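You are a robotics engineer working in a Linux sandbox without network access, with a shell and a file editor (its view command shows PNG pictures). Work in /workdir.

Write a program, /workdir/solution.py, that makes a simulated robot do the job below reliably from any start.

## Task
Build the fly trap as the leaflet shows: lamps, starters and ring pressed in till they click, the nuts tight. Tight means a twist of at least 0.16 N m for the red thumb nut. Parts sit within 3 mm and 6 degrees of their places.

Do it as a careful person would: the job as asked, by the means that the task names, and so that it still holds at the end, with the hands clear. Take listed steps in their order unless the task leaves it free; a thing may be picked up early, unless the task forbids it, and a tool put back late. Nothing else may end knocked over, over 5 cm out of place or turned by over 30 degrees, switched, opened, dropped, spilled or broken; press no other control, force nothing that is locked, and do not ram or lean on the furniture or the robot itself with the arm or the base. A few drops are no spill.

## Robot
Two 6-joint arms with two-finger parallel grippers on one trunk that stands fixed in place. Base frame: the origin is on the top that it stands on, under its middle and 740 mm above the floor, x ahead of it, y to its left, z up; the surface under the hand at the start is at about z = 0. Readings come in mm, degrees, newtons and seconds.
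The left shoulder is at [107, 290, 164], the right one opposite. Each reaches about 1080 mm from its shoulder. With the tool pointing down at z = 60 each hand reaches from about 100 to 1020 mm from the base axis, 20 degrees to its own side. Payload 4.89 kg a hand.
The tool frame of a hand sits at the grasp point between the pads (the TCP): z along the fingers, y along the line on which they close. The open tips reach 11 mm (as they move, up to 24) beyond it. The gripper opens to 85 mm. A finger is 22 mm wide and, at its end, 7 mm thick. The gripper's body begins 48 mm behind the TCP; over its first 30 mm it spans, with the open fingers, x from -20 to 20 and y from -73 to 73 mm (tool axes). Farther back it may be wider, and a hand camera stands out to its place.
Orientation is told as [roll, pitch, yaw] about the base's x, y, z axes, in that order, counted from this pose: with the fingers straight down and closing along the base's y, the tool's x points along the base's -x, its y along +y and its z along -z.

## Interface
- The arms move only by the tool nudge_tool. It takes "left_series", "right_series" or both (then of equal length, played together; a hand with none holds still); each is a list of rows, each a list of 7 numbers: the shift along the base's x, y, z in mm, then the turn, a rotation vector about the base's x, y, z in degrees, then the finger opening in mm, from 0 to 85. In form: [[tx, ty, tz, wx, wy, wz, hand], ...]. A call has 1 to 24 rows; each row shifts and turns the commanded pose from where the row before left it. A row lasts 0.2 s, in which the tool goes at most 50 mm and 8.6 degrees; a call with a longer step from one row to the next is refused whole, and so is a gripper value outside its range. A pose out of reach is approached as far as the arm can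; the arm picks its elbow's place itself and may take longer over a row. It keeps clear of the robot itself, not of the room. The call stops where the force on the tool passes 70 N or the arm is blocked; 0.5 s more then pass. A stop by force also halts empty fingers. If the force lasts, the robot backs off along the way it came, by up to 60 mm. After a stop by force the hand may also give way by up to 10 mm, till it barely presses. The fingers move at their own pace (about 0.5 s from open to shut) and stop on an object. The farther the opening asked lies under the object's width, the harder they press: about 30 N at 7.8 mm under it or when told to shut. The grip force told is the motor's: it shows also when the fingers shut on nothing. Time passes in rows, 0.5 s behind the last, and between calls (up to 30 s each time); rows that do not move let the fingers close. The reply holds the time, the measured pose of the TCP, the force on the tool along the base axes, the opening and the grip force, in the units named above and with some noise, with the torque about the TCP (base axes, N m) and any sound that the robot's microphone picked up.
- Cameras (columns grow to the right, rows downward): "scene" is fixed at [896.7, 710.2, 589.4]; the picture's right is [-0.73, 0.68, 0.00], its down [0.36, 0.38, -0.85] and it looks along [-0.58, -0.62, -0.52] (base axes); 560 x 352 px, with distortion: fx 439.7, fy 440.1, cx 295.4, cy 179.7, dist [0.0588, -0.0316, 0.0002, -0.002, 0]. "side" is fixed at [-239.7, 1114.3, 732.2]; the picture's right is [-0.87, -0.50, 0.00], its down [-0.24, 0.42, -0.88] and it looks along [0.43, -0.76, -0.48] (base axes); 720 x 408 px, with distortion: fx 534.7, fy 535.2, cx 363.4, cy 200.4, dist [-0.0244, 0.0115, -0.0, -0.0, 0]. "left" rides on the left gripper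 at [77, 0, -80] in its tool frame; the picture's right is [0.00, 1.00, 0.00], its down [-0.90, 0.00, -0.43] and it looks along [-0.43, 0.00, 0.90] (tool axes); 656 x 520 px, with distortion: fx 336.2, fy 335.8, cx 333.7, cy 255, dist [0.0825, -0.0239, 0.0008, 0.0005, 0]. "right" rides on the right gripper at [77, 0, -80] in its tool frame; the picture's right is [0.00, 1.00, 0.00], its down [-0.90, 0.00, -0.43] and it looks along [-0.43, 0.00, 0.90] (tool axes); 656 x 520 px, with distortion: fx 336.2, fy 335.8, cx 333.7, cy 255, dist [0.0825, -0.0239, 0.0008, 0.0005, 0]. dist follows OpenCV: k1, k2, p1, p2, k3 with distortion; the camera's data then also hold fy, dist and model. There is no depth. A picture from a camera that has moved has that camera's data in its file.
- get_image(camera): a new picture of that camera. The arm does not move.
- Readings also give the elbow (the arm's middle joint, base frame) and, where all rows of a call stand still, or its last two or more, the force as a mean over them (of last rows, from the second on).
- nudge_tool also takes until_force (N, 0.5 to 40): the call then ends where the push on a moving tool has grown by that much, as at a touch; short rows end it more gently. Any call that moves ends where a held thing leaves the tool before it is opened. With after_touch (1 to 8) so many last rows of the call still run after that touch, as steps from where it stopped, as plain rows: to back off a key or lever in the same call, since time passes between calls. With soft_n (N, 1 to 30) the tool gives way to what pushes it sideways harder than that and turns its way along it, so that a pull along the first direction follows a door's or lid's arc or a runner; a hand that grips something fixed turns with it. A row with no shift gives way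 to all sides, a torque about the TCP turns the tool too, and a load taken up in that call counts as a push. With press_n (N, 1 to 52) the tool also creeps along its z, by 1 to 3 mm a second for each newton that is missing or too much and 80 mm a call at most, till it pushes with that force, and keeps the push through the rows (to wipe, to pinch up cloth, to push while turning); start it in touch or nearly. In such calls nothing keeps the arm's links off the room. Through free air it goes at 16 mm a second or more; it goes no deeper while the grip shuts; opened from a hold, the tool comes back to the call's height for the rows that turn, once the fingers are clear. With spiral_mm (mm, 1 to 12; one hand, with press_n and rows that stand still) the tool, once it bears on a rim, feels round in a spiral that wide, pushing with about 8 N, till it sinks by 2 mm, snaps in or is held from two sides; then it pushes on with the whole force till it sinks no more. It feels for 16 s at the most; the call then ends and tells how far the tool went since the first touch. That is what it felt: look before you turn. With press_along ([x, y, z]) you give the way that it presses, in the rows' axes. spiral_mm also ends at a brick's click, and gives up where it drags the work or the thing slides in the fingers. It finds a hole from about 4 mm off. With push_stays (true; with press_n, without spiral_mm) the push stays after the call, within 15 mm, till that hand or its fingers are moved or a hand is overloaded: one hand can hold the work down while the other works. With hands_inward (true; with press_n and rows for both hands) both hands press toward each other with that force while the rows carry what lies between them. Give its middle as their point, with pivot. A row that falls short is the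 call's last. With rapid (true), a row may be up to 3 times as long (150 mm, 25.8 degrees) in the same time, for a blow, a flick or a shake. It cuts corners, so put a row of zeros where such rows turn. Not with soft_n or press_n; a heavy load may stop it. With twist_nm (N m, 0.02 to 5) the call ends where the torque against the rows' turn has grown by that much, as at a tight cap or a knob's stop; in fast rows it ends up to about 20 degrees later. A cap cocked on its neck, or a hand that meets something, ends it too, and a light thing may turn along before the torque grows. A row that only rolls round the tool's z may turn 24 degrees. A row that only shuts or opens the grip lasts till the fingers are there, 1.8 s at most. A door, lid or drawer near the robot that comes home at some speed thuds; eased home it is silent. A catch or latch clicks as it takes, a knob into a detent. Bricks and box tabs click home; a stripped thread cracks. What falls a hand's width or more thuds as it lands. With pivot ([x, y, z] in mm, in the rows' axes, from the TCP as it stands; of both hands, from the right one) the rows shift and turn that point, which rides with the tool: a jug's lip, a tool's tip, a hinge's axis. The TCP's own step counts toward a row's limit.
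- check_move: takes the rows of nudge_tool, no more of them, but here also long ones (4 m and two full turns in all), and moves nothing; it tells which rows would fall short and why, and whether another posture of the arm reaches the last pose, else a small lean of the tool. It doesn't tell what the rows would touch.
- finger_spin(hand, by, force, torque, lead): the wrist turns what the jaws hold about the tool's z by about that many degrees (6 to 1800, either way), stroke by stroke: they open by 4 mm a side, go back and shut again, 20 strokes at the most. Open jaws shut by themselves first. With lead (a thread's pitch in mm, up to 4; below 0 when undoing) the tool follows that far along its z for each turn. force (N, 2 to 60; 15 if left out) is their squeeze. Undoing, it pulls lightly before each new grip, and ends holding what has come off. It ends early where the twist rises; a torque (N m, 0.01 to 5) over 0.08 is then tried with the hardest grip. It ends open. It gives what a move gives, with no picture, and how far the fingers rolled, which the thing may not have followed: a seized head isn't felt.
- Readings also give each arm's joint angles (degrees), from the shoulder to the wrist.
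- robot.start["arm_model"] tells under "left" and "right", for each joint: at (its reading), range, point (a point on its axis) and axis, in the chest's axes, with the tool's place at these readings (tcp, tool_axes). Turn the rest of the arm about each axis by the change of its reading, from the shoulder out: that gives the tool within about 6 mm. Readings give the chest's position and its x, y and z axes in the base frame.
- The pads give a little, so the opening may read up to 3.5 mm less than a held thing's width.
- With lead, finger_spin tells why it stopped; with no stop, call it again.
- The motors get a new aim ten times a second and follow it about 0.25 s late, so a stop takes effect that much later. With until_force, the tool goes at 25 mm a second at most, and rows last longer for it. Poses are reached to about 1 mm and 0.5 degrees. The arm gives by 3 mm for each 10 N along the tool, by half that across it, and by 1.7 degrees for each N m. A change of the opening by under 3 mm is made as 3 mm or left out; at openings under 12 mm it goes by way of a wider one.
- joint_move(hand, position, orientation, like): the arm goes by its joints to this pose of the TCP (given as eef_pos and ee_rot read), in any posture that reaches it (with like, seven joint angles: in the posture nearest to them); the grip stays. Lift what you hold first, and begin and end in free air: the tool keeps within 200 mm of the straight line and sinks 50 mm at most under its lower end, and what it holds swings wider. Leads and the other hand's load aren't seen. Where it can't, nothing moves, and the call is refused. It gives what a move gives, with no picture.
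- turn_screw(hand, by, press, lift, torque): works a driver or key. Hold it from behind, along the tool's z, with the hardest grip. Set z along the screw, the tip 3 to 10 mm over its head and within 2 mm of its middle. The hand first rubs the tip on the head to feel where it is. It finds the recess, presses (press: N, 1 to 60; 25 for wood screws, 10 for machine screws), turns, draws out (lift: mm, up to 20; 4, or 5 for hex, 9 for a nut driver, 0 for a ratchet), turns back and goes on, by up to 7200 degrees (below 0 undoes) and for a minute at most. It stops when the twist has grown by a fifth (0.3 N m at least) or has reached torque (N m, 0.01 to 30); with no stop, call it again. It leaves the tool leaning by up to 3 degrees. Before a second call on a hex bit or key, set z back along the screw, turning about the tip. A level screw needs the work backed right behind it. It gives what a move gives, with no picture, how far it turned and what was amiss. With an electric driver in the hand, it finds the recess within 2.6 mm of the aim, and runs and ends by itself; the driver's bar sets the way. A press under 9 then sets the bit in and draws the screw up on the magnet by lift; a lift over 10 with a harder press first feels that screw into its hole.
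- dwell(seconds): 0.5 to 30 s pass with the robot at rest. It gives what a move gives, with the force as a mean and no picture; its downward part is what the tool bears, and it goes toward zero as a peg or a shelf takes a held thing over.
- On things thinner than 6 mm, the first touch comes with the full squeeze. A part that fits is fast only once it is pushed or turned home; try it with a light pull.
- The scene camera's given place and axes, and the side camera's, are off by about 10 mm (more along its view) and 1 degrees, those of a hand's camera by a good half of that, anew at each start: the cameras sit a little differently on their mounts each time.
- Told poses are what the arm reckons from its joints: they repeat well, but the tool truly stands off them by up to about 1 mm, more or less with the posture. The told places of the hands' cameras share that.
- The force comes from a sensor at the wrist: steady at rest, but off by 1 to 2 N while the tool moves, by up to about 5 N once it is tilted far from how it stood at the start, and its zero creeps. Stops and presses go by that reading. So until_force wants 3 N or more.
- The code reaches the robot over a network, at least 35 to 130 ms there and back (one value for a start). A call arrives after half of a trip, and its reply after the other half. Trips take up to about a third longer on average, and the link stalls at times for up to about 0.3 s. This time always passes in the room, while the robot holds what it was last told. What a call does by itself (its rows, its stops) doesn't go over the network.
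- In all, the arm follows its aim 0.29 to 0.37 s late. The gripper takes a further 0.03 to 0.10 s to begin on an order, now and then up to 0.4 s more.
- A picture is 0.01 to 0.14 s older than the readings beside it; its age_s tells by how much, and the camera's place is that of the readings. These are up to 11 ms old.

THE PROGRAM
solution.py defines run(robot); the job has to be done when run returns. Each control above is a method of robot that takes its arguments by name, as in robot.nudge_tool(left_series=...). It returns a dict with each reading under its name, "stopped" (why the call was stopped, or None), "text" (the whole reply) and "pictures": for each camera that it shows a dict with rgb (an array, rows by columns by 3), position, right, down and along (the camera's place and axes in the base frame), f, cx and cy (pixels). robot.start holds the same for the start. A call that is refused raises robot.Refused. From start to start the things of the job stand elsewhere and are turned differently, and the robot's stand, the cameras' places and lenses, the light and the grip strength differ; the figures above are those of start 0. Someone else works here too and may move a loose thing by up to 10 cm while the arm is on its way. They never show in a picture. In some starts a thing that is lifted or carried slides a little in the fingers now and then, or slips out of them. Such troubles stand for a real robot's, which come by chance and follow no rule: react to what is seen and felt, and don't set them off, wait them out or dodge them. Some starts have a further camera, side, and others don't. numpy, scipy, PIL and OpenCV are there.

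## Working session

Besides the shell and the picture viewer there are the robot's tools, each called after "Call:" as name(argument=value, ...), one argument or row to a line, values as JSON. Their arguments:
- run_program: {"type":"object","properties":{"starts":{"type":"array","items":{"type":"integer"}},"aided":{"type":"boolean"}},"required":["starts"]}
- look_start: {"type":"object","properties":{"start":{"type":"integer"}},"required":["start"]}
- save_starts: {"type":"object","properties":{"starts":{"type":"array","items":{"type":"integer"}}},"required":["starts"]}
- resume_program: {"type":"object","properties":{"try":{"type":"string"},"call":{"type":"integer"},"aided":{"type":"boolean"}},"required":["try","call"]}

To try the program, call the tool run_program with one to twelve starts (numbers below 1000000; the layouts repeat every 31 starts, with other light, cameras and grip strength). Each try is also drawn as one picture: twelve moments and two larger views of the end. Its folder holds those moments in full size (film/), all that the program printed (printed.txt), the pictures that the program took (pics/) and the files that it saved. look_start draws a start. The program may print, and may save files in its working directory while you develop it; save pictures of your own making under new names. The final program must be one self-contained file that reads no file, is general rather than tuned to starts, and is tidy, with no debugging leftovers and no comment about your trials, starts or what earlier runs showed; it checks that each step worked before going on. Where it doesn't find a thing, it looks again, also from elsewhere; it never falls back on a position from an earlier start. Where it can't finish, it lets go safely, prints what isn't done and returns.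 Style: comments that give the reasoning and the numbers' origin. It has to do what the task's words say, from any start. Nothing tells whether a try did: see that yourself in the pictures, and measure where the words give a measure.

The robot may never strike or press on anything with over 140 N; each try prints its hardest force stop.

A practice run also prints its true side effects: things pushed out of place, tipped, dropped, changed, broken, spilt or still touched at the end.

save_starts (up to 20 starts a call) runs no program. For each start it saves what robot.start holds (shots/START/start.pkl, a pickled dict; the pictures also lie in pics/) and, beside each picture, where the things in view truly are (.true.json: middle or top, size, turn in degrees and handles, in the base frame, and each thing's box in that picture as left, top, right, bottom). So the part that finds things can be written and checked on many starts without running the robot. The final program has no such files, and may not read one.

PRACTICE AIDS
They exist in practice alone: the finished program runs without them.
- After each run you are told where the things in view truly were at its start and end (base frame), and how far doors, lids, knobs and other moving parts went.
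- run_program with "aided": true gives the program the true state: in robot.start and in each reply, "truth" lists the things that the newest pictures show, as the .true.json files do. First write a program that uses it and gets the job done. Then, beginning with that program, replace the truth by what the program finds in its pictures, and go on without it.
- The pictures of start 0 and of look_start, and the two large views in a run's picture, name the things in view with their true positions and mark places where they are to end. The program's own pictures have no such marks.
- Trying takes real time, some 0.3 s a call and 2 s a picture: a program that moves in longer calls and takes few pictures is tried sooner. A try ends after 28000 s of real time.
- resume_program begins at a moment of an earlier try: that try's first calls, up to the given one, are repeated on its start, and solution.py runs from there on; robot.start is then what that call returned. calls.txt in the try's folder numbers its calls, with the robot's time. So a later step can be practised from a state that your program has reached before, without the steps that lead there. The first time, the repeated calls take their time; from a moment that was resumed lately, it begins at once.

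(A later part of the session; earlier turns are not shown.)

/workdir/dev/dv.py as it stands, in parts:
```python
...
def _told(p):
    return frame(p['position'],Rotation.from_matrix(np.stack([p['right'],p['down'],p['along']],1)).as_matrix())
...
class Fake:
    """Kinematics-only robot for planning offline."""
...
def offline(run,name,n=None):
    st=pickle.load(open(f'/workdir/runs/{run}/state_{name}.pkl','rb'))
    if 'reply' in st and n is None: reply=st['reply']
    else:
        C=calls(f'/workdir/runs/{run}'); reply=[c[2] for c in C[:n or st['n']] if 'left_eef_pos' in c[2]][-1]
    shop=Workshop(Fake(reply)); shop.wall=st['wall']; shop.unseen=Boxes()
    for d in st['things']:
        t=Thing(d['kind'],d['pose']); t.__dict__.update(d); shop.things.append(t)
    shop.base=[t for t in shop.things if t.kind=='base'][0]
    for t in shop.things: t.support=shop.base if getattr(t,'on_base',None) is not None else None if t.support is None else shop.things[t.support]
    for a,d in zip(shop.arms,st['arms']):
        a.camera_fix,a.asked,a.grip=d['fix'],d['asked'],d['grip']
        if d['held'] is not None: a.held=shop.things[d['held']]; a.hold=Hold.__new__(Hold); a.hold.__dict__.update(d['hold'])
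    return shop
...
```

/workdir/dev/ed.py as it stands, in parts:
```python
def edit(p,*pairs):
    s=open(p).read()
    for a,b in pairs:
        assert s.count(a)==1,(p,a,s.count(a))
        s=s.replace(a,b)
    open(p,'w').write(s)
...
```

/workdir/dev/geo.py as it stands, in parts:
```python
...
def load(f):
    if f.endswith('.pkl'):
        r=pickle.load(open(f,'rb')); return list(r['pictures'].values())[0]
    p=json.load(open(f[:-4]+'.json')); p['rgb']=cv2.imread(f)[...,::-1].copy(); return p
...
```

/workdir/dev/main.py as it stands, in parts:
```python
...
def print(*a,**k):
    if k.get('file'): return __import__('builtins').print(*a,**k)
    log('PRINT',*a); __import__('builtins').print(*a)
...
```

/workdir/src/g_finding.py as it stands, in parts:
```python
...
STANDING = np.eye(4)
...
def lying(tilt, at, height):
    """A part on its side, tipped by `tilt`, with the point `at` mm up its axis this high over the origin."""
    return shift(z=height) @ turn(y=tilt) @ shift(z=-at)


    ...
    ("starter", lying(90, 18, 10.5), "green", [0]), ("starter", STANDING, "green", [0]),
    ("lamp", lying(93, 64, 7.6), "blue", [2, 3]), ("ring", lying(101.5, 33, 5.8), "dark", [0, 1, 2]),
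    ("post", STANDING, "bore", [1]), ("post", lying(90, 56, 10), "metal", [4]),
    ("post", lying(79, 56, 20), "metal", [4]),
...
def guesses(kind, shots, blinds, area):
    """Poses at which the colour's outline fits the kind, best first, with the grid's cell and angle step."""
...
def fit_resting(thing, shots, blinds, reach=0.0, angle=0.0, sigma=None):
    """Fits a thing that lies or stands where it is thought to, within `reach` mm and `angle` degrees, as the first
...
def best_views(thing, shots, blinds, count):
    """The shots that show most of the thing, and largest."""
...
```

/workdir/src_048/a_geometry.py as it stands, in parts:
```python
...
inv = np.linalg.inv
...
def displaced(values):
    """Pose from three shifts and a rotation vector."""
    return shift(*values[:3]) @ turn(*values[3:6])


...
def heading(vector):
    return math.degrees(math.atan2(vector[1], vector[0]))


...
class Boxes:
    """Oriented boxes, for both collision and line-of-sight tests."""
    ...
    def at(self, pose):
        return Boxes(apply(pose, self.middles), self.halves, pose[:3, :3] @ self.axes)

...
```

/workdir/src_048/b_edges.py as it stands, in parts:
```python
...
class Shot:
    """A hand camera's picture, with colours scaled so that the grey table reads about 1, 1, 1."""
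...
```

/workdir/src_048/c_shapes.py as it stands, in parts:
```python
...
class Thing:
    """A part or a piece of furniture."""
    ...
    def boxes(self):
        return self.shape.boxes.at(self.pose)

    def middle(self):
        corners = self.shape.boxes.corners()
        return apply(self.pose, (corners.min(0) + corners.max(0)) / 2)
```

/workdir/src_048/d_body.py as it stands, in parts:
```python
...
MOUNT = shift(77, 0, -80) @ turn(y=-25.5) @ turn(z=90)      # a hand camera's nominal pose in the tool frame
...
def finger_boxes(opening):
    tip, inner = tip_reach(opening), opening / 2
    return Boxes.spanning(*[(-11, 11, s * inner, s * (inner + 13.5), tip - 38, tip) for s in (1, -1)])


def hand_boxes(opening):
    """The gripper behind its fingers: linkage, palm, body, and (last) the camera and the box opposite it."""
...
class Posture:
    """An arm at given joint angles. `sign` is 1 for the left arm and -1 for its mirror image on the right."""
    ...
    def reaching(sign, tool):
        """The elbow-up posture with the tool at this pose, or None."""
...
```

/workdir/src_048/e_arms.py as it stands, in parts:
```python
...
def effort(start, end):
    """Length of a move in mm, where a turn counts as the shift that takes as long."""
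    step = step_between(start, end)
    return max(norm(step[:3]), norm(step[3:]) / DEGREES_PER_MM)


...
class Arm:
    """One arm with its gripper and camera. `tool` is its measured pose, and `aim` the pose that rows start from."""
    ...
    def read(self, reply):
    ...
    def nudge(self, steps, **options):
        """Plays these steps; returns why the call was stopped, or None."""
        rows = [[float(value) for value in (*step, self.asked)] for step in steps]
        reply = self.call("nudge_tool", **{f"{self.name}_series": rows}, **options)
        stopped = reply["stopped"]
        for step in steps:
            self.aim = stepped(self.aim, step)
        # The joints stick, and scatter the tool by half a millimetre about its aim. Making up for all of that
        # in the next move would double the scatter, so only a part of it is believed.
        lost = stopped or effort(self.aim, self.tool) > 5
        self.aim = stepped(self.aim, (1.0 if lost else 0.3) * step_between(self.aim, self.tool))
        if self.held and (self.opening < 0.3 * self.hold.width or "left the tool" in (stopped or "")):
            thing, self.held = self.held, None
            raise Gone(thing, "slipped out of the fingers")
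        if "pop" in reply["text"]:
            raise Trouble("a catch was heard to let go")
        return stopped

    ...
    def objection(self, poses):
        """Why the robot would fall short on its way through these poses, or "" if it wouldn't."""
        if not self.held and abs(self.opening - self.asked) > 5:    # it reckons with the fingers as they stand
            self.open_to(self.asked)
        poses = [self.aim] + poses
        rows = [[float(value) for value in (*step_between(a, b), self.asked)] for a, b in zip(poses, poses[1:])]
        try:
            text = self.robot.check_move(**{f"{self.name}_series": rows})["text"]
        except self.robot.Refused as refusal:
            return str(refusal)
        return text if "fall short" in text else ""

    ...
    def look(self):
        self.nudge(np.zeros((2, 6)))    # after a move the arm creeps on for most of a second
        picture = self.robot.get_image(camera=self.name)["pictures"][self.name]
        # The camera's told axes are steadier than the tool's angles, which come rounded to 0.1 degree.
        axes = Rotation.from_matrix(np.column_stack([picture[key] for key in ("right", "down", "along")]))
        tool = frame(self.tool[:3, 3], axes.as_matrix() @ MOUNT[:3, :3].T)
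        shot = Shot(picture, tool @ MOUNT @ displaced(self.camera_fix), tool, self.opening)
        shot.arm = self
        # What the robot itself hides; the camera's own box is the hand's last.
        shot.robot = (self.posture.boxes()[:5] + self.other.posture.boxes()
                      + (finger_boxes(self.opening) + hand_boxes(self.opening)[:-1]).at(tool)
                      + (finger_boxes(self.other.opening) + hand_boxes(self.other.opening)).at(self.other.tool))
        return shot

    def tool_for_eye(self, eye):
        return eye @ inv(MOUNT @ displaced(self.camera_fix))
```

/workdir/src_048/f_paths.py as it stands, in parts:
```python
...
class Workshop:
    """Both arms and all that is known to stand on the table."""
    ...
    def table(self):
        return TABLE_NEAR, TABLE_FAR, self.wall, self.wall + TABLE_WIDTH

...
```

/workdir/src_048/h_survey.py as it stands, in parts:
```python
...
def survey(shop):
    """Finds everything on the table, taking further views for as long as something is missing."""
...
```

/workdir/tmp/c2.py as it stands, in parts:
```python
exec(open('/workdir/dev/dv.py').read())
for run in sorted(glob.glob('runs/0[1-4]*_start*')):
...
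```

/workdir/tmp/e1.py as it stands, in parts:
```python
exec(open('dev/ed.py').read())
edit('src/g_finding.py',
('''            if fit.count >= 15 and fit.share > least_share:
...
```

View /workdir/runs/048_start28/film.png

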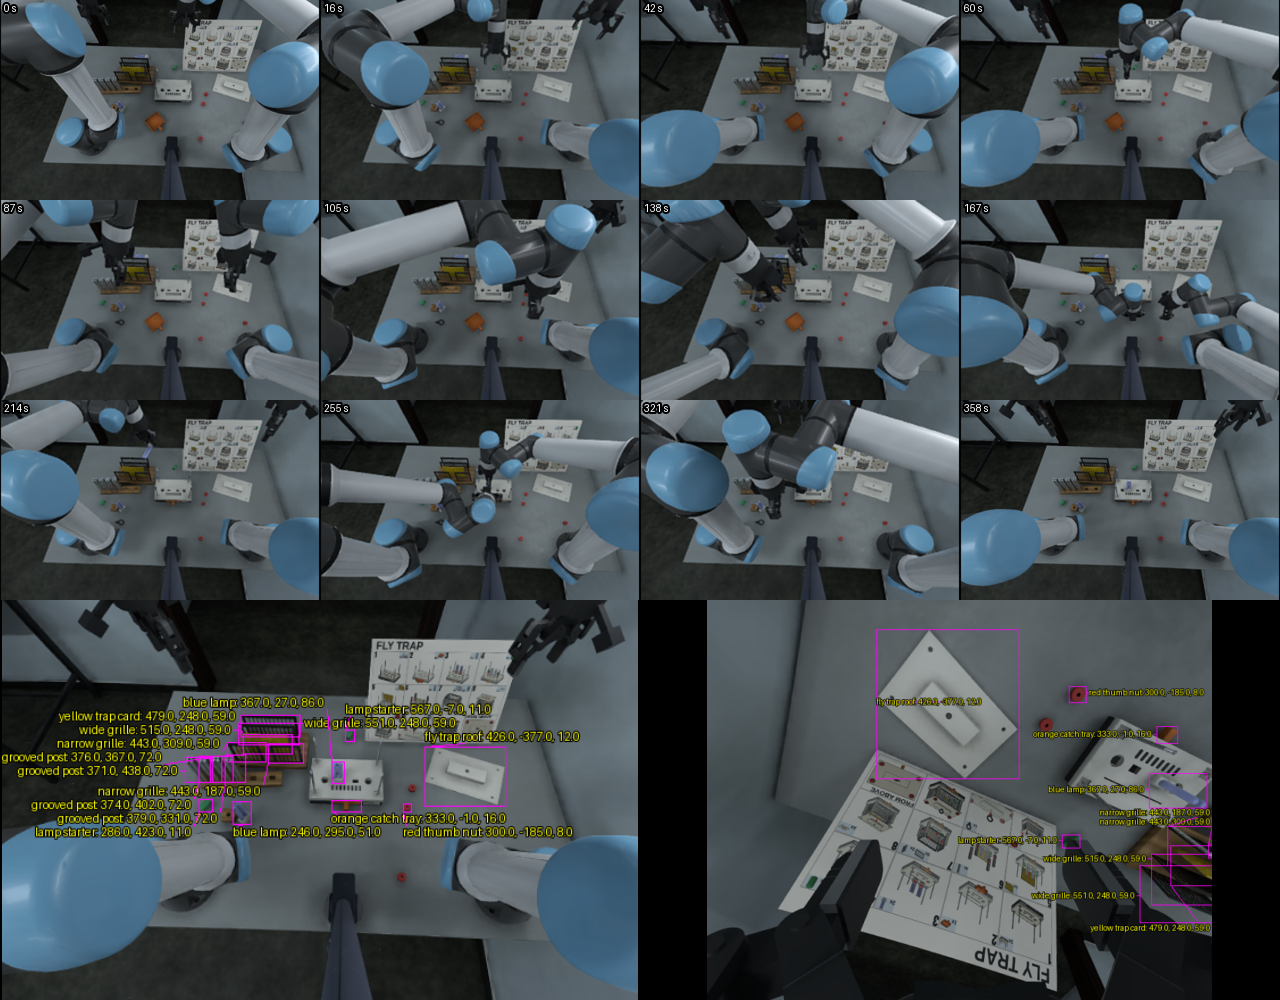

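View /workdir/runs/048_start29/film.png

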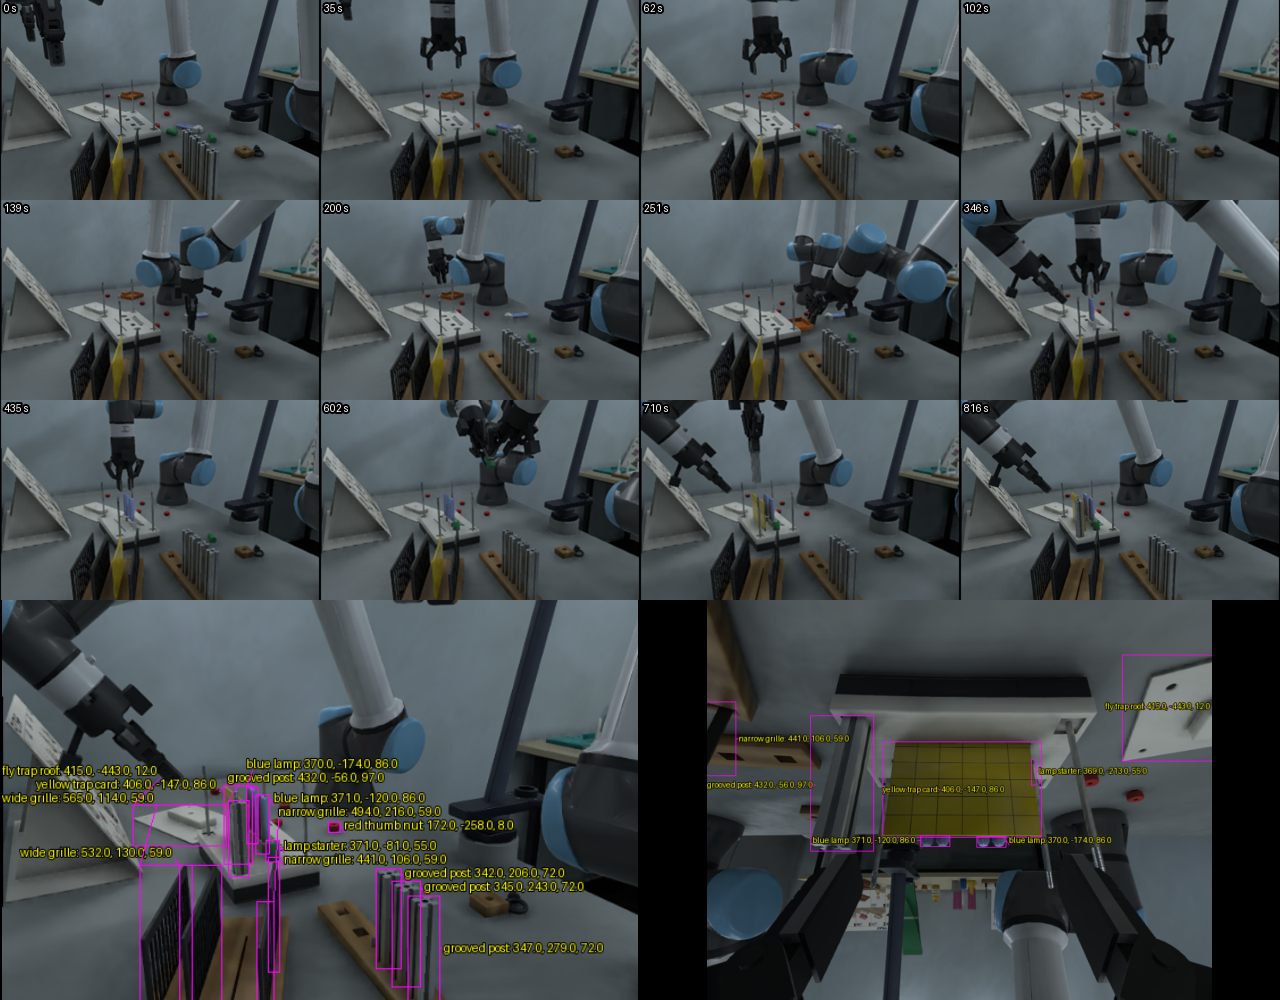

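```bash
cd /workdir && cat src/h_survey.py; sed -n 1,81p src/k_watching.py
```

```text
# ----------------------------------------------------------------------------
# The survey of the table, and the cameras' calibration on the base
# ----------------------------------------------------------------------------
# Large things come first: once they are known, they can't be mistaken for the small ones.
KIT = {"roof": 1, "easel": 1, "panel rack": 1, "post rack": 1, "tray": 1, "lamp": 2, "starter": 2, "nut": 4,
       "block": 1, "ring": 1}
UNCALIBRATED = (20, 20, 15, 1.5, 1.5, 15)    # a mount is off by up to 15 mm and 1 degree


def eye_on(target, azimuth, tilt, distance):
    """A camera pose that looks at the target, toward this heading and `tilt` degrees off straight down."""
    return frame(target) @ turn(z=azimuth) @ turn(y=-tilt) @ DOWN @ turn(z=90) @ shift(z=-distance)


def view(shop, arm, eye):
    """A shot from this camera pose, or None where the arm can't get there."""
    tool = arm.tool_for_eye(eye)
    if shop.space(arm, other_gives_way=True).gap(Posture.reaching(arm.sign, tool), arm.body(85)) < TRAVEL_GAP:
        return None
    if not arm.held:
        arm.asked = 85.0    # open fingers leave the middle of the picture free
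    try:
        shop.travel(arm, tool)
    except NoWay:
        return None
    return arm.look()


def measure_table(shop, shot):
    """The table's left edge stands out against the dark floor; the wall runs along its right edge."""
    ys = np.arange(380, 950, 2.0)
    floor = vote_map([shot], "dark", Boxes(), np.arange(60, 460, 8.0), ys, 0).mean(0)
    edge = np.cumsum(floor).argmin()
    if floor[edge:edge + 30].mean() > 0.3:
        shop.wall = min(shop.wall, ys[edge] - TABLE_WIDTH + 12)
        return True
    return False


def calibrate(shop, arm):
    """Finds how the camera sits on its mount. Seen from all round, the base's many edges only stay in one place
    if the mount is right; the hand's own finger pads tie the camera to the tool."""
    base, deck = shop.base, apply(shop.base.pose, (0, 0, DECK))
    shots, sightings = [], []
    for aside, azimuth, tilt, distance in (((0, 0), 0, 0, 290), ((40, 0), 0, 38, 290), ((0, 0), -75, 20, 290),
                                           ((0, 90), -20, 10, 330), ((0, -90), 20, 20, 330), ((0, 0), 90, 22, 290)):
        target = deck + [aside[0], arm.sign * aside[1], 0]
        shot = view(shop, arm, eye_on(target, arm.sign * azimuth, tilt, distance))
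        if shot is None:
            continue
        seen = inv(shot.eye) @ base.pose
        pivot = apply(seen, (0, 0, DECK))
        fit = Fit([(shot, base.shape, lambda v: moved_about(pivot, v) @ seen, shot.robot.at(inv(shot.eye)))],
                  (20, 20, 20, 2, 2, 2), {0: (24, 1.2), 1: (24, 1.2), 2: (20, 4)})
        if fit.share > 0.75:
            shots.append(shot)
            sightings.append(moved_about(pivot, fit.values) @ seen)
    if len(shots) < 4:
        raise Trouble(f"the {arm.name} camera did not see the base often enough to be calibrated")

    def placed(values):
        return moved_about(deck, (*values[6:9], 0, 0, values[9])) @ level

    def seen_in(shot):
        return lambda values: inv(shot.tool @ MOUNT @ displaced(values[:6])) @ placed(values)

    def misfit(values):
        corners = rectangle(60, 100, DECK)
        return np.ravel([apply(seen_in(shot)(values), corners) - apply(seen, corners)
                         for shot, seen in zip(shots, sightings)])

    level = shift(*base.pose[:2, 3]) @ turn(z=heading(base.pose[:3, 0]))
    jobs = [(shot, base.shape, seen_in(shot), shot.robot.at(inv(shot.eye))) for shot in shots]
    jobs += [(shot, pads_shape(shot.opening), lambda v: inv(MOUNT @ displaced(v[:6])), Boxes()) for shot in shots[:2]]
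    fit = Fit(jobs, (15, 15, 15, 2, 2, 2, 30, 30, 1.0, 5), start=least_squares(misfit, np.zeros(10)).x)
    if min(fit.shares[:len(shots)]) < 0.7:
        raise Trouble(f"the {arm.name} camera's views of the base disagree")
    arm.camera_fix, base.pose = fit.values[:6], placed(fit.values)
    return shots


def lookouts(shop):
    """Camera poses that between them show the whole table, the most telling first.
    The later ones peer in between the arms' feet, and behind the racks and the base."""
    middle = shop.wall + TABLE_WIDTH / 2
    for arm, x, y, azimuth, tilt in (
            (shop.left, 480, middle + 290, 0, 0), (shop.right, 330, middle - 300, 0, 0),
            (shop.left, 200, 250, -60, 0), (shop.right, 200, -250, 60, 0), (shop.left, 620, middle + 100, 0, 20),
            (shop.right, 130, 250, 90, 25), (shop.left, 130, -250, -90, 25), (shop.left, 480, middle + 500, 0, 0),
            (shop.left, 380, middle - 450, -70, 25), (shop.right, 420, middle - 420, -30, 15),
            (shop.left, 330, middle + 200, -90, 0), (shop.right, 330, middle, 90, 0)):
        yield arm, eye_on((x, y, 0), azimuth, tilt, 500)


def first_look(shop):
    """Measures the table, finds the base and calibrates both cameras; returns all the shots taken."""
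    for arm in shop.arms:
        arm.glide(shift(z=max(5.0, 380 - arm.tool[2, 3])) @ arm.tool, FAST)
    shots = []
    for y in (420, 560, 300):
        shots.append(view(shop, shop.left, eye_on((300, y, 0), 0, 0, 540)))
        if shots[-1] and measure_table(shop, shots[-1]):
            break
    middle = shop.wall + TABLE_WIDTH / 2
    for x, y in ((340, 40), (340, 220), (480, 40), (340, -150)):
        shots.append(view(shop, shop.left, eye_on((x, middle + y, 0), 0, 0, 520)))
        found = shots[-1] and find("base", 1, shots[-1:], [], shop.table(), UNCALIBRATED)
        if found:
            shop.base = found[0]
            break
    else:
        raise Trouble("the base is nowhere to be seen")
    shop.things.append(shop.base)
    shots = [shot for shot in shots if shot] + calibrate(shop, shop.left) + calibrate(shop, shop.right)
    for shot in shots:
        shot.eye = shot.tool @ MOUNT @ displaced(shot.arm.camera_fix)
    return shots


def survey(shop):
    """Finds everything on the table, taking further views for as long as something is missing."""
    shop.things = []
    shots = first_look(shop)
    missing = dict(KIT)
    for count, (arm, eye) in enumerate(lookouts(shop)):
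        shot = view(shop, arm, eye)
        shots += [shot] * bool(shot)
        if count == 0 or not shot:
            continue
        for kind in KIT:
            if missing[kind]:
                found = find(kind, missing[kind], shots, shop.things, shop.table())
                missing[kind] -= len(found)
                for thing in found:
                    (first, _), *load = RACKS.get(kind, [(kind, STANDING)])
                    board = Thing(first, thing.pose)
                    shop.things += [board] + [Thing(part, thing.pose @ pose, board) for part, pose in load]
        if not any(missing.values()):
            break
    if any(missing[kind] for kind in ("easel", *RACKS)):
        raise Trouble("the racks and the leaflet were not all found, so the arms can't be moved safely")
    shop.unseen = Boxes()


def close_look(shop, points, azimuths, tilts, distances, but=(), arms=None):
    """A shot that shows these points, from the first free one of the viewpoints, or None."""
    points = np.array(points, float)
    target, blinds = points.mean(0), shop.blinds(but).grown(-0.5)
    arms = arms or sorted((arm for arm in shop.arms if not arm.held), key=lambda arm: -arm.sign * target[1])
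    ranks = itertools.product(*(enumerate(choices) for choices in (azimuths, tilts, distances)))
    for (_, azimuth), (_, tilt), (_, distance) in sorted(ranks, key=lambda trio: sum(rank for rank, _ in trio)):
        eye = eye_on(target, azimuth, tilt, distance)
        if blinds.hide(eye[:3, 3], points).any(0).mean() < 0.2:
            for arm in arms:
                shot = view(shop, arm, eye)
                if shot and shot.robot.hide(shot.eye[:3, 3], points).any(0).mean() < 0.2:
                    return shot
    return None
# ----------------------------------------------------------------------------
# Lining a held part up with its place. A hand's own camera judges depth poorly, so the idle arm looks on from
# the side. Each camera sees the part and the trap in one picture, which cancels the arms' own errors.
# ----------------------------------------------------------------------------
def post_watcher(shop, arm, points, tools):
    """Brings the idle arm to where it sees these points from the side, clear of the working arm at all these
    tool poses; tells whether it got there. The best view is along the fingers' closing line, across the way
    in which a part can slide, but a nut would be hidden behind a finger from there. The black ring only shows
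    from high up, against the roof. After a setback, another side gets its turn."""
    watcher, target = arm.other, np.mean(points, axis=0)
    along = heading(arm.tool[:3, 1])
    best_aside = (65 if arm.held.kind == "nut" else 0) + (0, 0, 30, 50)[shop.setbacks % 4]
    tilts = (45, 35) if arm.held.kind == "ring" else (65, 55, 45, 35)
    postures = [Posture.reaching(arm.sign, tool) for tool in tools]
    spaces = [Space(shop.boxes(), posture, arm.body(arm.hold.opening)) for posture in postures if posture]
    blinds = shop.blinds([arm.held]).grown(-0.5) + empty_hand(arm.opening).at(arm.tool) + arm.posture.boxes()
    options = []
    for azimuth, tilt, distance in itertools.product(range(0, 360, 15), tilts, (230, 280, 340, 420)):
        eye = eye_on(target, azimuth, tilt, distance)
        hidden = blinds.hide(eye[:3, 3], points).any(0).mean()
        aside = abs(wrap(azimuth - along, 180))
        cost = 8 * hidden + ((aside - best_aside) / 35) ** 2 + (65 - tilt) / 20 + distance / 70
        options += [(cost + dip / 60, len(options), eye @ turn(x=dip)) for dip in (0, 18)]
    tries = 0
    for _, _, eye in sorted(options, key=lambda option: option[:2]):
        posture = Posture.reaching(watcher.sign, watcher.tool_for_eye(eye))
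        if all(space.gap(posture, empty_hand(85), 18) > TRAVEL_GAP for space in spaces):
            watcher.asked = 85.0
            if shop.go(watcher, posture):
                return True
            tries += 1
            if tries > 4:
                break
    return False


def fit_trap(shop, shot, reach=4.0):
    """The trap's pose as this shot has it. Posts and roof, once built in, help to tie the base down."""
    marks = [shop.base] + [thing for thing in shop.load_of(shop.base) if thing.kind in ("post", "roof")]
    pivot, seen = shop.base.middle(), inv(shot.eye)
    jobs = [(shot, mark.shape, lambda v, pose=mark.pose: seen @ moved_about(pivot, v) @ pose,
             (shot.robot.grown(1.5) + shop.blinds([mark]).grown(-0.3)).at(seen)) for mark in marks]
    sweep = {0: (reach, reach / 8), 1: (reach, reach / 8), 5: (reach / 4, reach / 16)}
    fit = Fit(jobs, (reach, reach, 1.0, 0.2, 0.2, reach / 4), sweep)
    fit.moved = moved_about(pivot, fit.values)
    return fit


def place_trap(shop, shot):
    """The trap stands loose and shifts a little under the work, so each look corrects its pose."""
    fit = fit_trap(shop, shot)
    if fit.share > 0.5 and fit.count > 40:
        shop.moved(shop.base, fit.moved)
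    return fit


def link_by_load(shop, arm, own, watcher):
    """The roof hides the trap from its own hand's camera. Then the part ties the watcher's shot to that hand,
    and the watcher alone places the trap."""
    measure_grip(shop, arm, [own])
    seen = Thing(arm.held.kind, arm.held.pose)
    if fit_resting(seen, [watcher], shop.blinds([arm.held]), 3, 0, (2, 2, 2, 0.1, 0.1, 0.2)).share > 0.6:
        watcher.eye = arm.held.pose @ inv(seen.pose) @ watcher.eye
        place_trap(shop, watcher)


def sight(shop, arm, watched):
    """Shots from the working hand and the watcher, brought into one frame by what both show of the trap."""
    shots = [arm.look()] + ([arm.other.look()] if watched else [])
    fits = [place_trap(shop, shots[0])]
    for shot in shots[1:]:
        if arm.held and fits[0].count <= 40:
            link_by_load(shop, arm, *shots)
        fits.append(fit_trap(shop, shot))
        if fits[-1].share > 0.5:
            shot.eye = inv(fits[-1].moved) @ shot.eye
    if max((fit.share for fit in fits if fit.count > 100), default=1.0) < 0.35:
        raise Gone(shop.base, "is not where it was")
    return shots
```

```bash
cd /workdir && tail -42 runs/048_start29/calls.txt | tr '\n' ';'; echo; cat runs/048_start29/pics/475_right.json | cut -c1-900; echo; ls runs/048_start29/pics | grep png | tr '\n' ' '; echo; sed -n '335,430p' runs/048_start27/calls.txt | sed 's/nudge_tool/N/;s/get_image/I/;s/check_move/C/' | tr '\n' ';'; echo;  ls runs/048_start27/pics | grep png | tail -32| tr '\n' ' '; cat src/d_body.py
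```

```text
451 736.6 s nudge_tool;452 736.7 s get_image;453 742.3 s check_move;454 747.2 s nudge_tool;455 748.5 s nudge_tool;456 748.5 s get_image;457 750.0 s nudge_tool;458 752.4 s nudge_tool;459 753.6 s nudge_tool;460 755.7 s nudge_tool;461 757.3 s check_move;462 760.5 s nudge_tool;463 763.2 s check_move;464 764.1 s nudge_tool;465 766.9 s check_move;466 767.9 s nudge_tool;467 770.6 s check_move;468 771.5 s nudge_tool;469 774.3 s check_move;470 775.2 s nudge_tool;471 778.0 s check_move;472 779.0 s nudge_tool;473 781.7 s check_move;474 782.6 s nudge_tool;475 785.2 s check_move;476 786.1 s nudge_tool;477 788.7 s check_move;478 789.7 s nudge_tool;479 792.3 s check_move;480 793.2 s nudge_tool;481 795.9 s check_move;482 796.9 s nudge_tool;483 799.6 s check_move;484 800.5 s nudge_tool;485 802.0 s check_move;486 805.1 s nudge_tool;487 806.7 s nudge_tool;488 810.3 s nudge_tool;489 811.5 s nudge_tool;490 813.2 s nudge_tool;491 813.3 s check_move;492 815.7 s nudge_tool;
{"position": [616.5, -147.1, 199.7], "right": [-0.0005, -1.0, 0.0017], "down": [-0.4196, 0.0017, 0.9077], "along": [-0.9077, -0.0002, -0.4196], "f": 336.2, "cx": 333.7, "cy": 255.0, "fy": 335.8, "dist": [0.0825, -0.0239, 0.0008, 0.0005, 0], "model": "radial", "age_s": 0.042}

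000_left.png 000_right.png 000_scene.png 000_side.png 007_left.png 012_left.png 016_left.png 021_left.png 026_left.png 030_left.png 035_left.png 040_left.png 047_right.png 051_right.png 056_right.png 061_right.png 065_right.png 070_right.png 075_left.png 080_right.png 086_left.png 110_left.png 128_left.png 154_right.png 168_right.png 171_left.png 174_right.png 176_left.png 192_right.png 195_left.png 202_left.png 213_left.png 216_right.png 230_right.png 232_left.png 235_right.png 238_left.png 246_right.png 248_left.png 256_left.png 268_left.png 270_right.png 284_right.png 286_left.png 290_right.png 292_left.png 300_right.png 302_left.png 308_left.png 315_right.png 327_left.png 331_left.png 335_left.png 341_left.png 351_left.png 353_right.png 366_right.png 368_left.png 371_right.png 373_left.png 381_right.png 383_left.png 389_left.png 396_left.png 408_left.png 410_right.png 423_right.png 425_left.png 428_right.png 430_left.png 437_right.png 439_left.png 445_left.png 458_left.png 460_right.png 463_left.png 465_right.png 473_left.png 475_right.png 480_left.png 489_left.png 492_left.png 501_left.png 506_left.png 
335 499.7 s N;336 500.8 s N;337 502.5 s N;338 502.6 s C;339 505.5 s N;340 505.6 s C;341 509.9 s N;342 511.1 s N;343 511.2 s C;344 514.5 s N;345 517.8 s N;346 518.9 s N;347 519.0 s I;348 520.1 s N;349 520.1 s I;350 521.5 s N;351 523.8 s N;352 524.9 s N;353 526.0 s N;354 528.1 s N;355 528.4 s C;356 530.9 s N;357 531.1 s C;358 536.1 s N;359 540.8 s N;360 542.9 s N;361 543.0 s C;362 548.3 s N;363 553.4 s N;364 554.5 s N;365 554.5 s I;366 555.7 s N;367 555.7 s I;368 558.0 s N;369 559.1 s N;370 559.2 s I;371 560.3 s N;372 560.4 s I;373 562.0 s N;374 566.9 s N;375 570.0 s N;376 573.7 s N;377 578.4 s N;378 580.3 s N;379 582.2 s N;380 582.4 s C;381 586.9 s N;382 587.0 s C;383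 589.4 s N;384 590.5 s N;385 590.5 s I;386 620.6 s C;387 621.5 s N;388 622.6 s N;389 622.7 s I;390 652.7 s C;391 653.7 s N;392 654.8 s N;393 654.8 s I;394 684.9 s C;395 685.8 s N;396 686.9 s N;397 686.9 s I;398 717.0 s C;399 717.9 s N;400 719.0 s N;401 719.0 s I;402 749.1 s C;403 750.0 s N;404 751.1 s N;405 751.2 s I;406 781.2 s C;407 782.1 s N;408 783.2 s N;409 783.3 s I;410 813.4 s C;411 814.3 s N;412 815.4 s N;413 815.4 s I;414 845.5 s C;415 846.4 s N;416 847.5 s N;417 847.5 s I;418 877.6 s C;419 878.5 s N;420 879.6 s N;421 879.7 s I;422 909.7 s C;423 910.6 s N;424 911.7 s N;425 911.8 s I;426 941.8 s C;427 942.8 s N;428 942.8 s C;429 945.5 s N;
294_right.png 302_left.png 304_right.png 310_left.png 318_right.png 331_right.png 333_left.png 349_left.png 351_right.png 354_left.png 356_right.png 363_left.png 365_right.png 371_left.png 376_right.png 391_right.png 393_left.png 410_left.png 412_right.png 415_left.png 417_right.png 431_right.png 436_right.png 441_right.png 445_right.png 450_right.png 454_right.png 459_right.png 463_right.png 468_right.png 472_right.png 477_right.png # ----------------------------------------------------------------------------
# The robot's body. Link lengths and joint ranges come from robot.start["arm_model"],
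# the gripper's outline from pictures of one hand taken by the other.
# ----------------------------------------------------------------------------
DOWN = np.diag([-1.0, 1.0, -1.0, 1.0])                      # the tool at roll, pitch, yaw 0
MOUNT = shift(77, 0, -80) @ turn(y=-25.5) @ turn(z=90)      # a hand camera's nominal pose in the tool frame
UPPER_ARM, FOREARM, SIDE_STEP, WRIST_LINK, WRIST_TO_TCP = 425.0, 392.0, 134.0, 100.0, 242.0
# A few degrees inside the true ranges. The elbow stops where the wrist comes near the upper arm,
# and the fifth joint stays 25 degrees from its singular ends.
JOINT_LOW = np.array([-165, -90, 10, -60, 25, -170.0])
JOINT_HIGH = np.array([165, 108, 156, 268, 155, 170.0])
# The camera mast between the arms leans back by 13 degrees, and may bear a head.
MAST = (Boxes.spanning((-105, 48, -48, 48, 0, 125), (-200, -40, -70, 70, 760, 900))
        + Boxes.spanning((-22, 22, -22, 22, 0, 760)).at(shift(-5, 0, 110) @ turn(y=-13)))
TABLE_NEAR, TABLE_FAR, TABLE_WIDTH = -50.0, 750.0, 1300.0


def tip_reach(opening):
    """How far the fingertips stand beyond the TCP: they swing on 57.5 mm links, from 11 mm open to 24 mm shut."""
    return math.sqrt(57.5 ** 2 - (opening / 2 - 5.65) ** 2) - 33.1


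def finger_boxes(opening):
    tip, inner = tip_reach(opening), opening / 2
    return Boxes.spanning(*[(-11, 11, s * inner, s * (inner + 13.5), tip - 38, tip) for s in (1, -1)])


def hand_boxes(opening):
    """The gripper behind its fingers: linkage, palm, body, and (last) the camera and the box opposite it."""
    tip, inner = tip_reach(opening), opening / 2
    linkage = [(-19, 19, s * inner, s * (inner + wide), tip - back, tip - front)
               for s in (1, -1) for wide, front, back in ((29, 38, 55), (42, 55, 72))]
    return Boxes.spanning(*linkage, (-20, 20, -73, 73, -100, -48), (-38, 38, -38, 38, -165, -95),
                          (-62, -20, -19, 19, -120, -74), (30, 106, -19, 19, -130, -74))


def pads_shape(opening):
    """The two finger pads as the hand's own camera sees them; their front corners are cut off by 3 mm."""
    tip, inner = tip_reach(opening), opening / 2
    side = [(11, tip - 37.5), (11, tip - 3.5), (10, tip - 1), (7.5, tip)]
    pads = [Hull([(a * x, s * y, z) for x, z in side for a in (1, -1) for y in (inner, inner + 7)], GREY, [k])
            for k, s in enumerate((1, -1))]
    spans = [(-11, 11, s * inner, s * (inner + 7), tip - 38, tip) for s in (1, -1)]
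    spans += [(-10, 10, s * (inner + 7), s * (inner + 14), tip - 38, tip - 3) for s in (1, -1)]
    return Shape(pads, Boxes.spanning(*spans) + hand_boxes(opening)[:4])


def balls_along(start, end, radius):
    count = 2 + int(norm(end - start) / (0.7 * radius))
    return np.c_[np.linspace(start, end, count), np.full(count, radius)]


class Posture:
    """An arm at given joint angles. `sign` is 1 for the left arm and -1 for its mirror image on the right."""

    def __init__(self, sign, joints):
        self.sign, self.joints = sign, np.array(joints, float)
        pan, shoulder, elbow, wrist, bend, roll = self.joints
        swing = turn(z=-sign * pan)
        ahead, inward = swing[:3, 0], -sign * swing[:3, 1]
        pitched = swing @ turn(y=shoulder + elbow - wrist)
        self.tool = pitched @ turn(x=sign * (bend - 90)) @ turn(z=sign * roll) @ DOWN

        def leaning(angle):
            return math.sin(math.radians(angle)) * ahead + math.cos(math.radians(angle)) * Z

        root = np.array([60.0, 420.0 * sign, 164.0])
        knee = root + UPPER_ARM * leaning(shoulder)
        end = knee + FOREARM * leaning(shoulder + elbow)
        link, point = pitched[:3, 0], self.tool[:3, 2]
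        centre = end + SIDE_STEP * inward + WRIST_LINK * link
        self.tool[:3, 3] = centre + WRIST_TO_TCP * point
        # Column, shoulder and upper arm; elbow and forearm; the three wrist housings.
        self.links = [(root - 150 * Z, root + 10 * Z, 66), (root + 40 * inward, root + 145 * inward, 62),
                      (root + 138 * inward, knee + 138 * inward, 52),
                      (knee + 145 * inward, knee + 10 * inward, 60), (knee + 7 * inward, end + 7 * inward, 42),
                      (end - 10 * inward, end + SIDE_STEP * inward, 43),
                      (end + SIDE_STEP * inward - 20 * link, centre, 43),
                      (centre - 20 * point, centre + 90 * point, 43)]
        # The room is given more: the upper arm's end caps, and the forearm as thick as its elbow housing.
        self.bulges = np.vstack([[*(root + 178 * inward), 62], [*(knee + 178 * inward), 60],
                                 balls_along(*self.links[4][:2], 62)])

    @staticmethod
    def reaching(sign, tool):
        """The elbow-up posture with the tool at this pose, or None."""
        wrist = tool[:3, 3] - WRIST_TO_TCP * tool[:3, 2] - [60.0, 420.0 * sign, 164.0]
        radius = math.hypot(wrist[0], wrist[1])
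        if radius < SIDE_STEP + 25:
            return None
        swing = heading(wrist) + sign * math.degrees(math.asin(SIDE_STEP / radius))
        rest = turn(z=-swing) @ tool @ DOWN
        pitch = math.atan2(rest[0, 2], rest[2, 2])
        bend = -math.degrees(math.asin(np.clip(rest[1, 2], -1, 1)))
        roll = math.degrees(math.atan2(rest[1, 0], rest[1, 1]))
        out = math.sqrt(radius ** 2 - SIDE_STEP ** 2) - WRIST_LINK * math.cos(pitch)
        up = wrist[2] + WRIST_LINK * math.sin(pitch)
        cosine = (out ** 2 + up ** 2 - UPPER_ARM ** 2 - FOREARM ** 2) / (2 * UPPER_ARM * FOREARM)
        if abs(cosine) >= 1:
            return None
        elbow = math.acos(cosine)
        shoulder = math.atan2(out, up) - math.atan2(FOREARM * math.sin(elbow), UPPER_ARM + FOREARM * cosine)
        joints = np.array([wrap(-sign * swing), *np.degrees([shoulder, elbow, shoulder + elbow - pitch]),
                           90 + sign * bend, sign * roll])
        return Posture(sign, joints) if ((joints > JOINT_LOW) & (joints < JOINT_HIGH)).all() else None

    def balls(self, first=0, last=8):
        return np.vstack([balls_along(*link) for link in self.links[first:last]])

    def boxes(self):
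        """The links as boxes, to tell what they hide from a camera."""
        starts, ends, radii = (np.array(column, float) for column in zip(*self.links))
        along = unit(ends - starts)
        across = unit(np.cross(along, [0.48, 0.6, 0.64]))
        return Boxes((starts + ends) / 2, np.c_[radii, radii, norm(ends - starts, axis=1) / 2 + radii],
                     np.stack([across, np.cross(along, across), along], axis=2))


def ball_gap(one, two):
    return (norm(one[:, None, :3] - two[None, :, :3], axis=2) - one[:, None, 3] - two[None, :, 3]).min()
```

View /workdir/runs/048_start27/film.png

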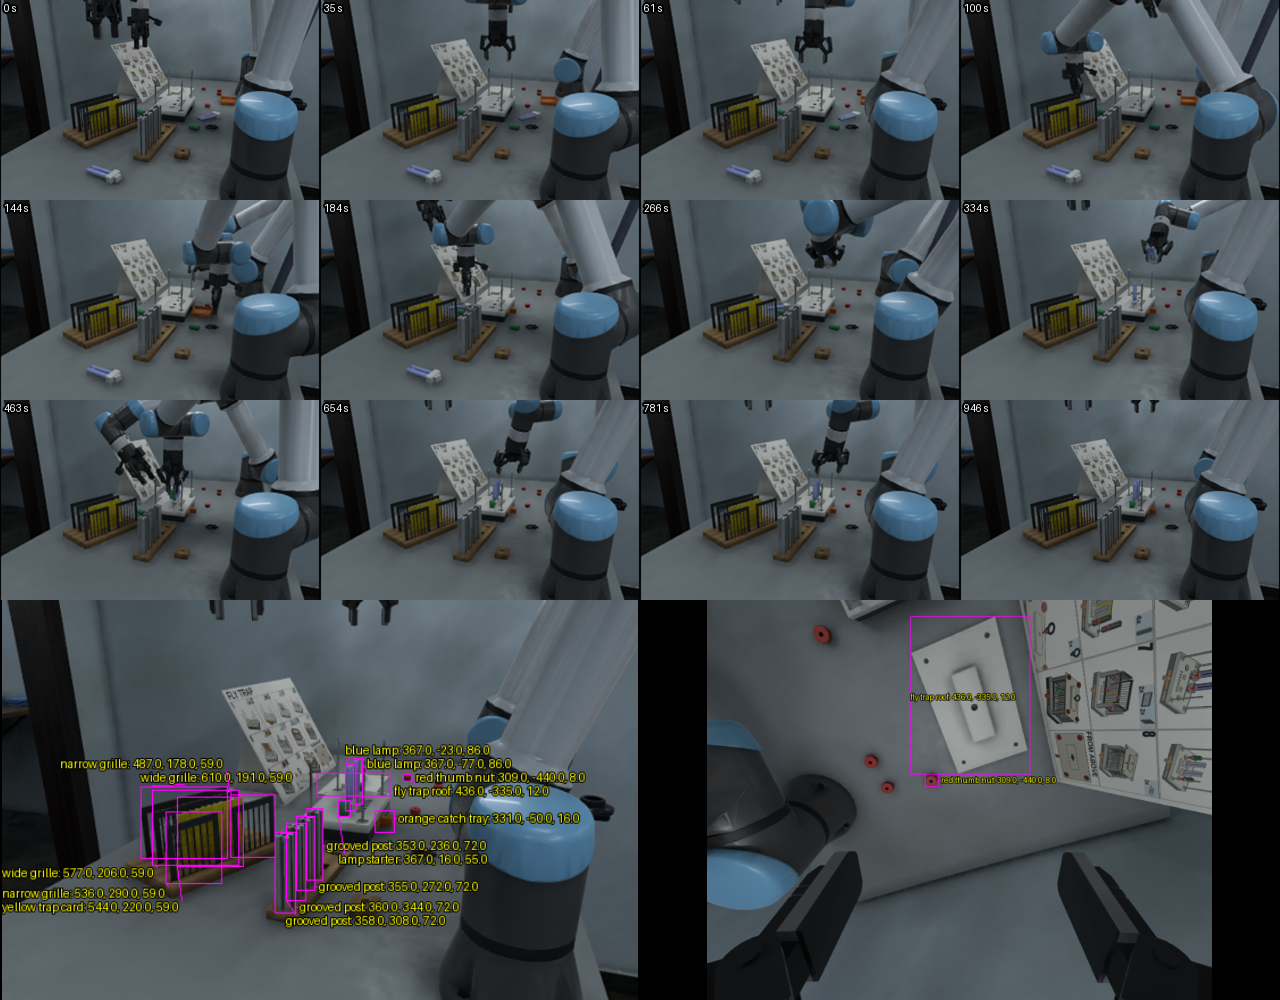

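```bash
cd /workdir && cat > tmp/e2.py <<'E'
exec(open('dev/ed.py').read())
edit('src/g_finding.py',
('''    ("lamp", lying(93, 64, 7.6), "blue", [2, 3]), ("ring", lying(101.5, 33, 5.8), "dark", [0, 1, 2]),
''','''    ("lamp", lying(93, 64, 7.6), "blue", [2, 3]), ("lamp", STANDING, "blue", [2, 3]),
    ("ring", lying(101.5, 33, 5.8), "dark", [0, 1, 2]),
'''))
E
python tmp/e2.py
cat > dev/replay.py <<'E'
exec(open('/workdir/dev/dv.py').read())
def load_pic(run,name):
    p=json.load(open(f'/workdir/runs/{run}/pics/{name}.json')); p['rgb']=cv2.imread(f'/workdir/runs/{run}/pics/{name}.png')[...,::-1].copy(); return p
def tool_of(p): return _told(p)@inv(MOUNT)
def replay_survey(run,count=24):
    """Survey on the recorded pictures of a tidy run."""
    global view
    names=sorted(os.path.basename(f)[:-4] for f in glob.glob(f'/workdir/runs/{run}/pics/*.png') if '000_' not in f)[:count]
    pics=[(n.split('_')[1],load_pic(run,n),n) for n in names]
    reply=pickle.load(open('/workdir/runs/046_start49/state_before0.pkl','rb'))['reply']
    shop=Workshop(Fake(reply)); shop.shots=[]
    def fake_view(shop,arm,eye):
        want=arm.tool_for_eye(eye)
        for side,p,n in pics:
            tool=tool_of(p)
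            if side==arm.name and effort(tool,want)<30:
                s=Shot(p,tool@MOUNT@displaced(arm.camera_fix),tool,85.); s.arm=arm; s.n=n
                s.robot=Posture.reaching(arm.sign,tool).boxes()[:5]+(finger_boxes(85)+hand_boxes(85)[:-1]).at(tool)+arm.other.posture.boxes()[:1]
                shop.shots.append(s); return s
    keep=view; view=fake_view; g=Arm.glide; Arm.glide=lambda *a:None
    try: survey(shop)
    finally: view=keep; Arm.glide=g
    return shop
def dump(shop,run):
    os.makedirs(f'/workdir/runs/{run}',exist_ok=True)
    st=dict(n=0,reply=shop.left.robot.start,wall=shop.wall,things=[dict(kind=t.kind,pose=t.pose,rested=t.rested,support=shop.things.index(t.support) if t.support in shop.things else None) for t in shop.things],
        arms=[dict(fix=a.camera_fix,asked=85.,grip=None,held=None,hold=None) for a in shop.arms])
    pickle.dump(st,open(f'/workdir/runs/{run}/state_before0.pkl','wb'))
E
cat > tmp/t33.py <<'E'
exec(open('dev/replay.py').read())
_find=find
for run in sys.argv[1:]:
    shop=replay_survey(run,30); dump(shop,run)
    print(run,[s.n for s in shop.shots][-8:],shop.wall,[(t.kind,t.middle().round().tolist(),round(heading(t.pose[:3,1]))) for t in shop.things if t.kind in ('base','lamp','easel','ring','block')],flush=True)
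    known=[t for t in shop.things if t.kind!='lamp']; blinds=sum((t.boxes() for t in known),Boxes())
    if '29' in run: continue
    k0=[k for k,s in enumerate(shop.shots) if s.arm.name=='right'][6]+1
    for shots in (shop.shots[:k0],shop.shots):
      for score,pose,cell,step in guesses('lamp',shots,blinds,shop.table())[:8]:
        th=Thing('lamp',pose); views=best_views(th,shots,blinds,2)
        fit=fit_resting(th,views,blinds,3*cell,step); print('   ',len(shots),round(float(score),2),th.middle().round(),round(heading(th.pose[:3,1])),fit.count,round(fit.share,2),[v.n for v in views])
E
(timeout 200 python tmp/t33.py 048_start21 048_start27 > tmp/o1.txt 2>&1 & timeout 200 python tmp/t33.py 048_start28 048_start29 > tmp/o2.txt 2>&1; wait); cat tmp/o1.txt tmp/o2.txt
```

```text
048_start21 ['047_right', '051_right', '056_right', '061_right', '065_right', '070_right', '075_left', '080_right'] -740.0 [('base', [324.0, -101.0, 84.0], 90), ('easel', [593.0, -369.0, 130.0], 90), ('lamp', [172.0, -27.0, 8.0], -110), ('lamp', [233.0, 59.0, 51.0], 115), ('block', [204.0, 246.0, 10.0], 180), ('ring', [275.0, 353.0, 7.0], -173)]
    16 1.15 [172. -27.   8.] -110 269 0.89 ['026_left', '065_right']
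    16 1.15 [143. -16.   8.] 68 260 0.54 ['026_left', '070_right']
    16 0.94 [233.  59.  51.] 115 64 0.8 ['065_right', '030_left']
    16 0.94 [233.  59.  51.] -64 63 0.79 ['065_right', '030_left']
    16 0.74 [ 1. 54. 51.] -174 87 0.11 ['007_left', '012_left']
    16 0.74 [ 1. 55. 51.] 12 88 0.09 ['007_left', '012_left']
    16 0.69 [-7. 26. 51.] -155 73 0.07 ['007_left', '012_left']
    16 0.69 [-6. 22. 51.] 16 74 0.19 ['007_left', '012_left']
    16 1.15 [172. -27.   8.] -110 269 0.89 ['026_left', '065_right']
    16 1.15 [143. -16.   8.] 68 260 0.54 ['026_left', '070_right']
    16 0.94 [233.  59.  51.] 115 64 0.8 ['065_right', '030_left']
    16 0.94 [233.  59.  51.] -64 63 0.79 ['065_right', '030_left']
    16 0.74 [ 1. 54. 51.] -174 87 0.11 ['007_left', '012_left']
    16 0.74 [ 1. 55. 51.] 12 88 0.09 ['007_left', '012_left']
    16 0.69 [-7. 26. 51.] -155 73 0.07 ['007_left', '012_left']
    16 0.69 [-6. 22. 51.] 16 74 0.19 ['007_left', '012_left']
048_start27 ['049_right', '053_right', '058_right', '063_right', '067_right', '072_right', '077_left', '082_right'] -684.0 [('base', [376.0, -50.0, 84.0], 90), ('easel', [646.0, -322.0, 130.0], 90), ('lamp', [218.0, -24.0, 8.0], 135), ('lamp', [423.0, 449.0, 8.0], 76), ('block', [253.0, 294.0, 10.0], 90), ('ring', [198.0, 75.0, 7.0], 72)]
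    16 1.21 [452. 441.   8.] -105 164 0.5 ['077_left', '007_left']
    16 1.21 [423. 449.   8.] 76 170 0.71 ['077_left', '007_left']
    16 1.2 [218. -24.   8.] 135 262 0.9 ['028_left', '072_right']
    16 1.19 [234.  -8.   8.] -46 276 0.49 ['028_left', '058_right']
    16 0.7 [432. 433.  51.] 167 91 0.19 ['077_left', '007_left']
    16 0.7 [432. 433.  51.] -14 88 0.18 ['077_left', '007_left']
    16 0.69 [-10.  -3.  51.] 88 62 0.16 ['007_left', '011_left']
    16 0.69 [-13.  -4.  51.] -102 61 0.15 ['007_left', '011_left']
    16 1.21 [452. 441.   8.] -105 164 0.5 ['077_left', '007_left']
    16 1.21 [423. 449.   8.] 76 170 0.71 ['077_left', '007_left']
    16 1.2 [218. -24.   8.] 135 262 0.9 ['028_left', '072_right']
    16 1.19 [234.  -8.   8.] -46 276 0.49 ['028_left', '058_right']
    16 0.7 [432. 433.  51.] 167 91 0.19 ['077_left', '007_left']
    16 0.7 [432. 433.  51.] -14 88 0.18 ['077_left', '007_left']
    16 0.69 [-10.  -3.  51.] 88 62 0.16 ['007_left', '011_left']
    16 0.69 [-13.  -4.  51.] -102 61 0.15 ['007_left', '011_left']
048_start28 ['049_right', '053_right', '058_right', '062_right', '067_right', '072_right', '077_left', '082_right'] -642.0 [('base', [374.0, 0.0, 83.0], 90), ('easel', [649.0, -272.0, 130.0], 90), ('lamp', [657.0, 229.0, 8.0], 171), ('lamp', [247.0, 296.0, 51.0], -30), ('block', [257.0, 345.0, 10.0], -90), ('ring', [169.0, 300.0, 7.0], 3)]
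    16 1.17 [657. 229.   8.] 171 159 0.74 ['077_left', '012_left']
    16 1.17 [661. 255.   8.] -6 155 0.46 ['077_left', '007_left']
    16 0.85 [247. 296.  51.] 150 93 0.77 ['077_left', '007_left']
    16 0.85 [247. 296.  51.] -30 93 0.78 ['077_left', '007_left']
    16 0.85 [248. 299.  51.] 179 86 0.43 ['077_left', '007_left']
    16 0.85 [248. 299.  51.] -2 88 0.42 ['077_left', '007_left']
    16 0.81 [630. 277.  51.] 168 76 0.17 ['077_left', '007_left']
    16 0.81 [633. 276.  51.] -6 80 0.18 ['077_left', '007_left']
    16 1.17 [657. 229.   8.] 171 159 0.74 ['077_left', '012_left']
    16 1.17 [661. 255.   8.] -6 155 0.46 ['077_left', '007_left']
    16 0.85 [247. 296.  51.] 150 93 0.77 ['077_left', '007_left']
    16 0.85 [247. 296.  51.] -30 93 0.78 ['077_left', '007_left']
    16 0.85 [248. 299.  51.] 179 86 0.43 ['077_left', '007_left']
    16 0.85 [248. 299.  51.] -2 88 0.42 ['077_left', '007_left']
    16 0.81 [630. 277.  51.] 168 76 0.17 ['077_left', '007_left']
    16 0.81 [633. 276.  51.] -6 80 0.18 ['077_left', '007_left']
048_start29 ['047_right', '051_right', '056_right', '061_right', '065_right', '070_right', '075_left', '080_right'] -784.0 [('base', [375.0, -149.0, 84.0], 90), ('easel', [645.0, -418.0, 130.0], 90), ('lamp', [526.0, -79.0, 8.0], 163), ('lamp', [167.0, -92.0, 8.0], 25), ('block', [127.0, 142.0, 10.0], 174), ('ring', [87.0, 153.0, 7.0], 144)]
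```

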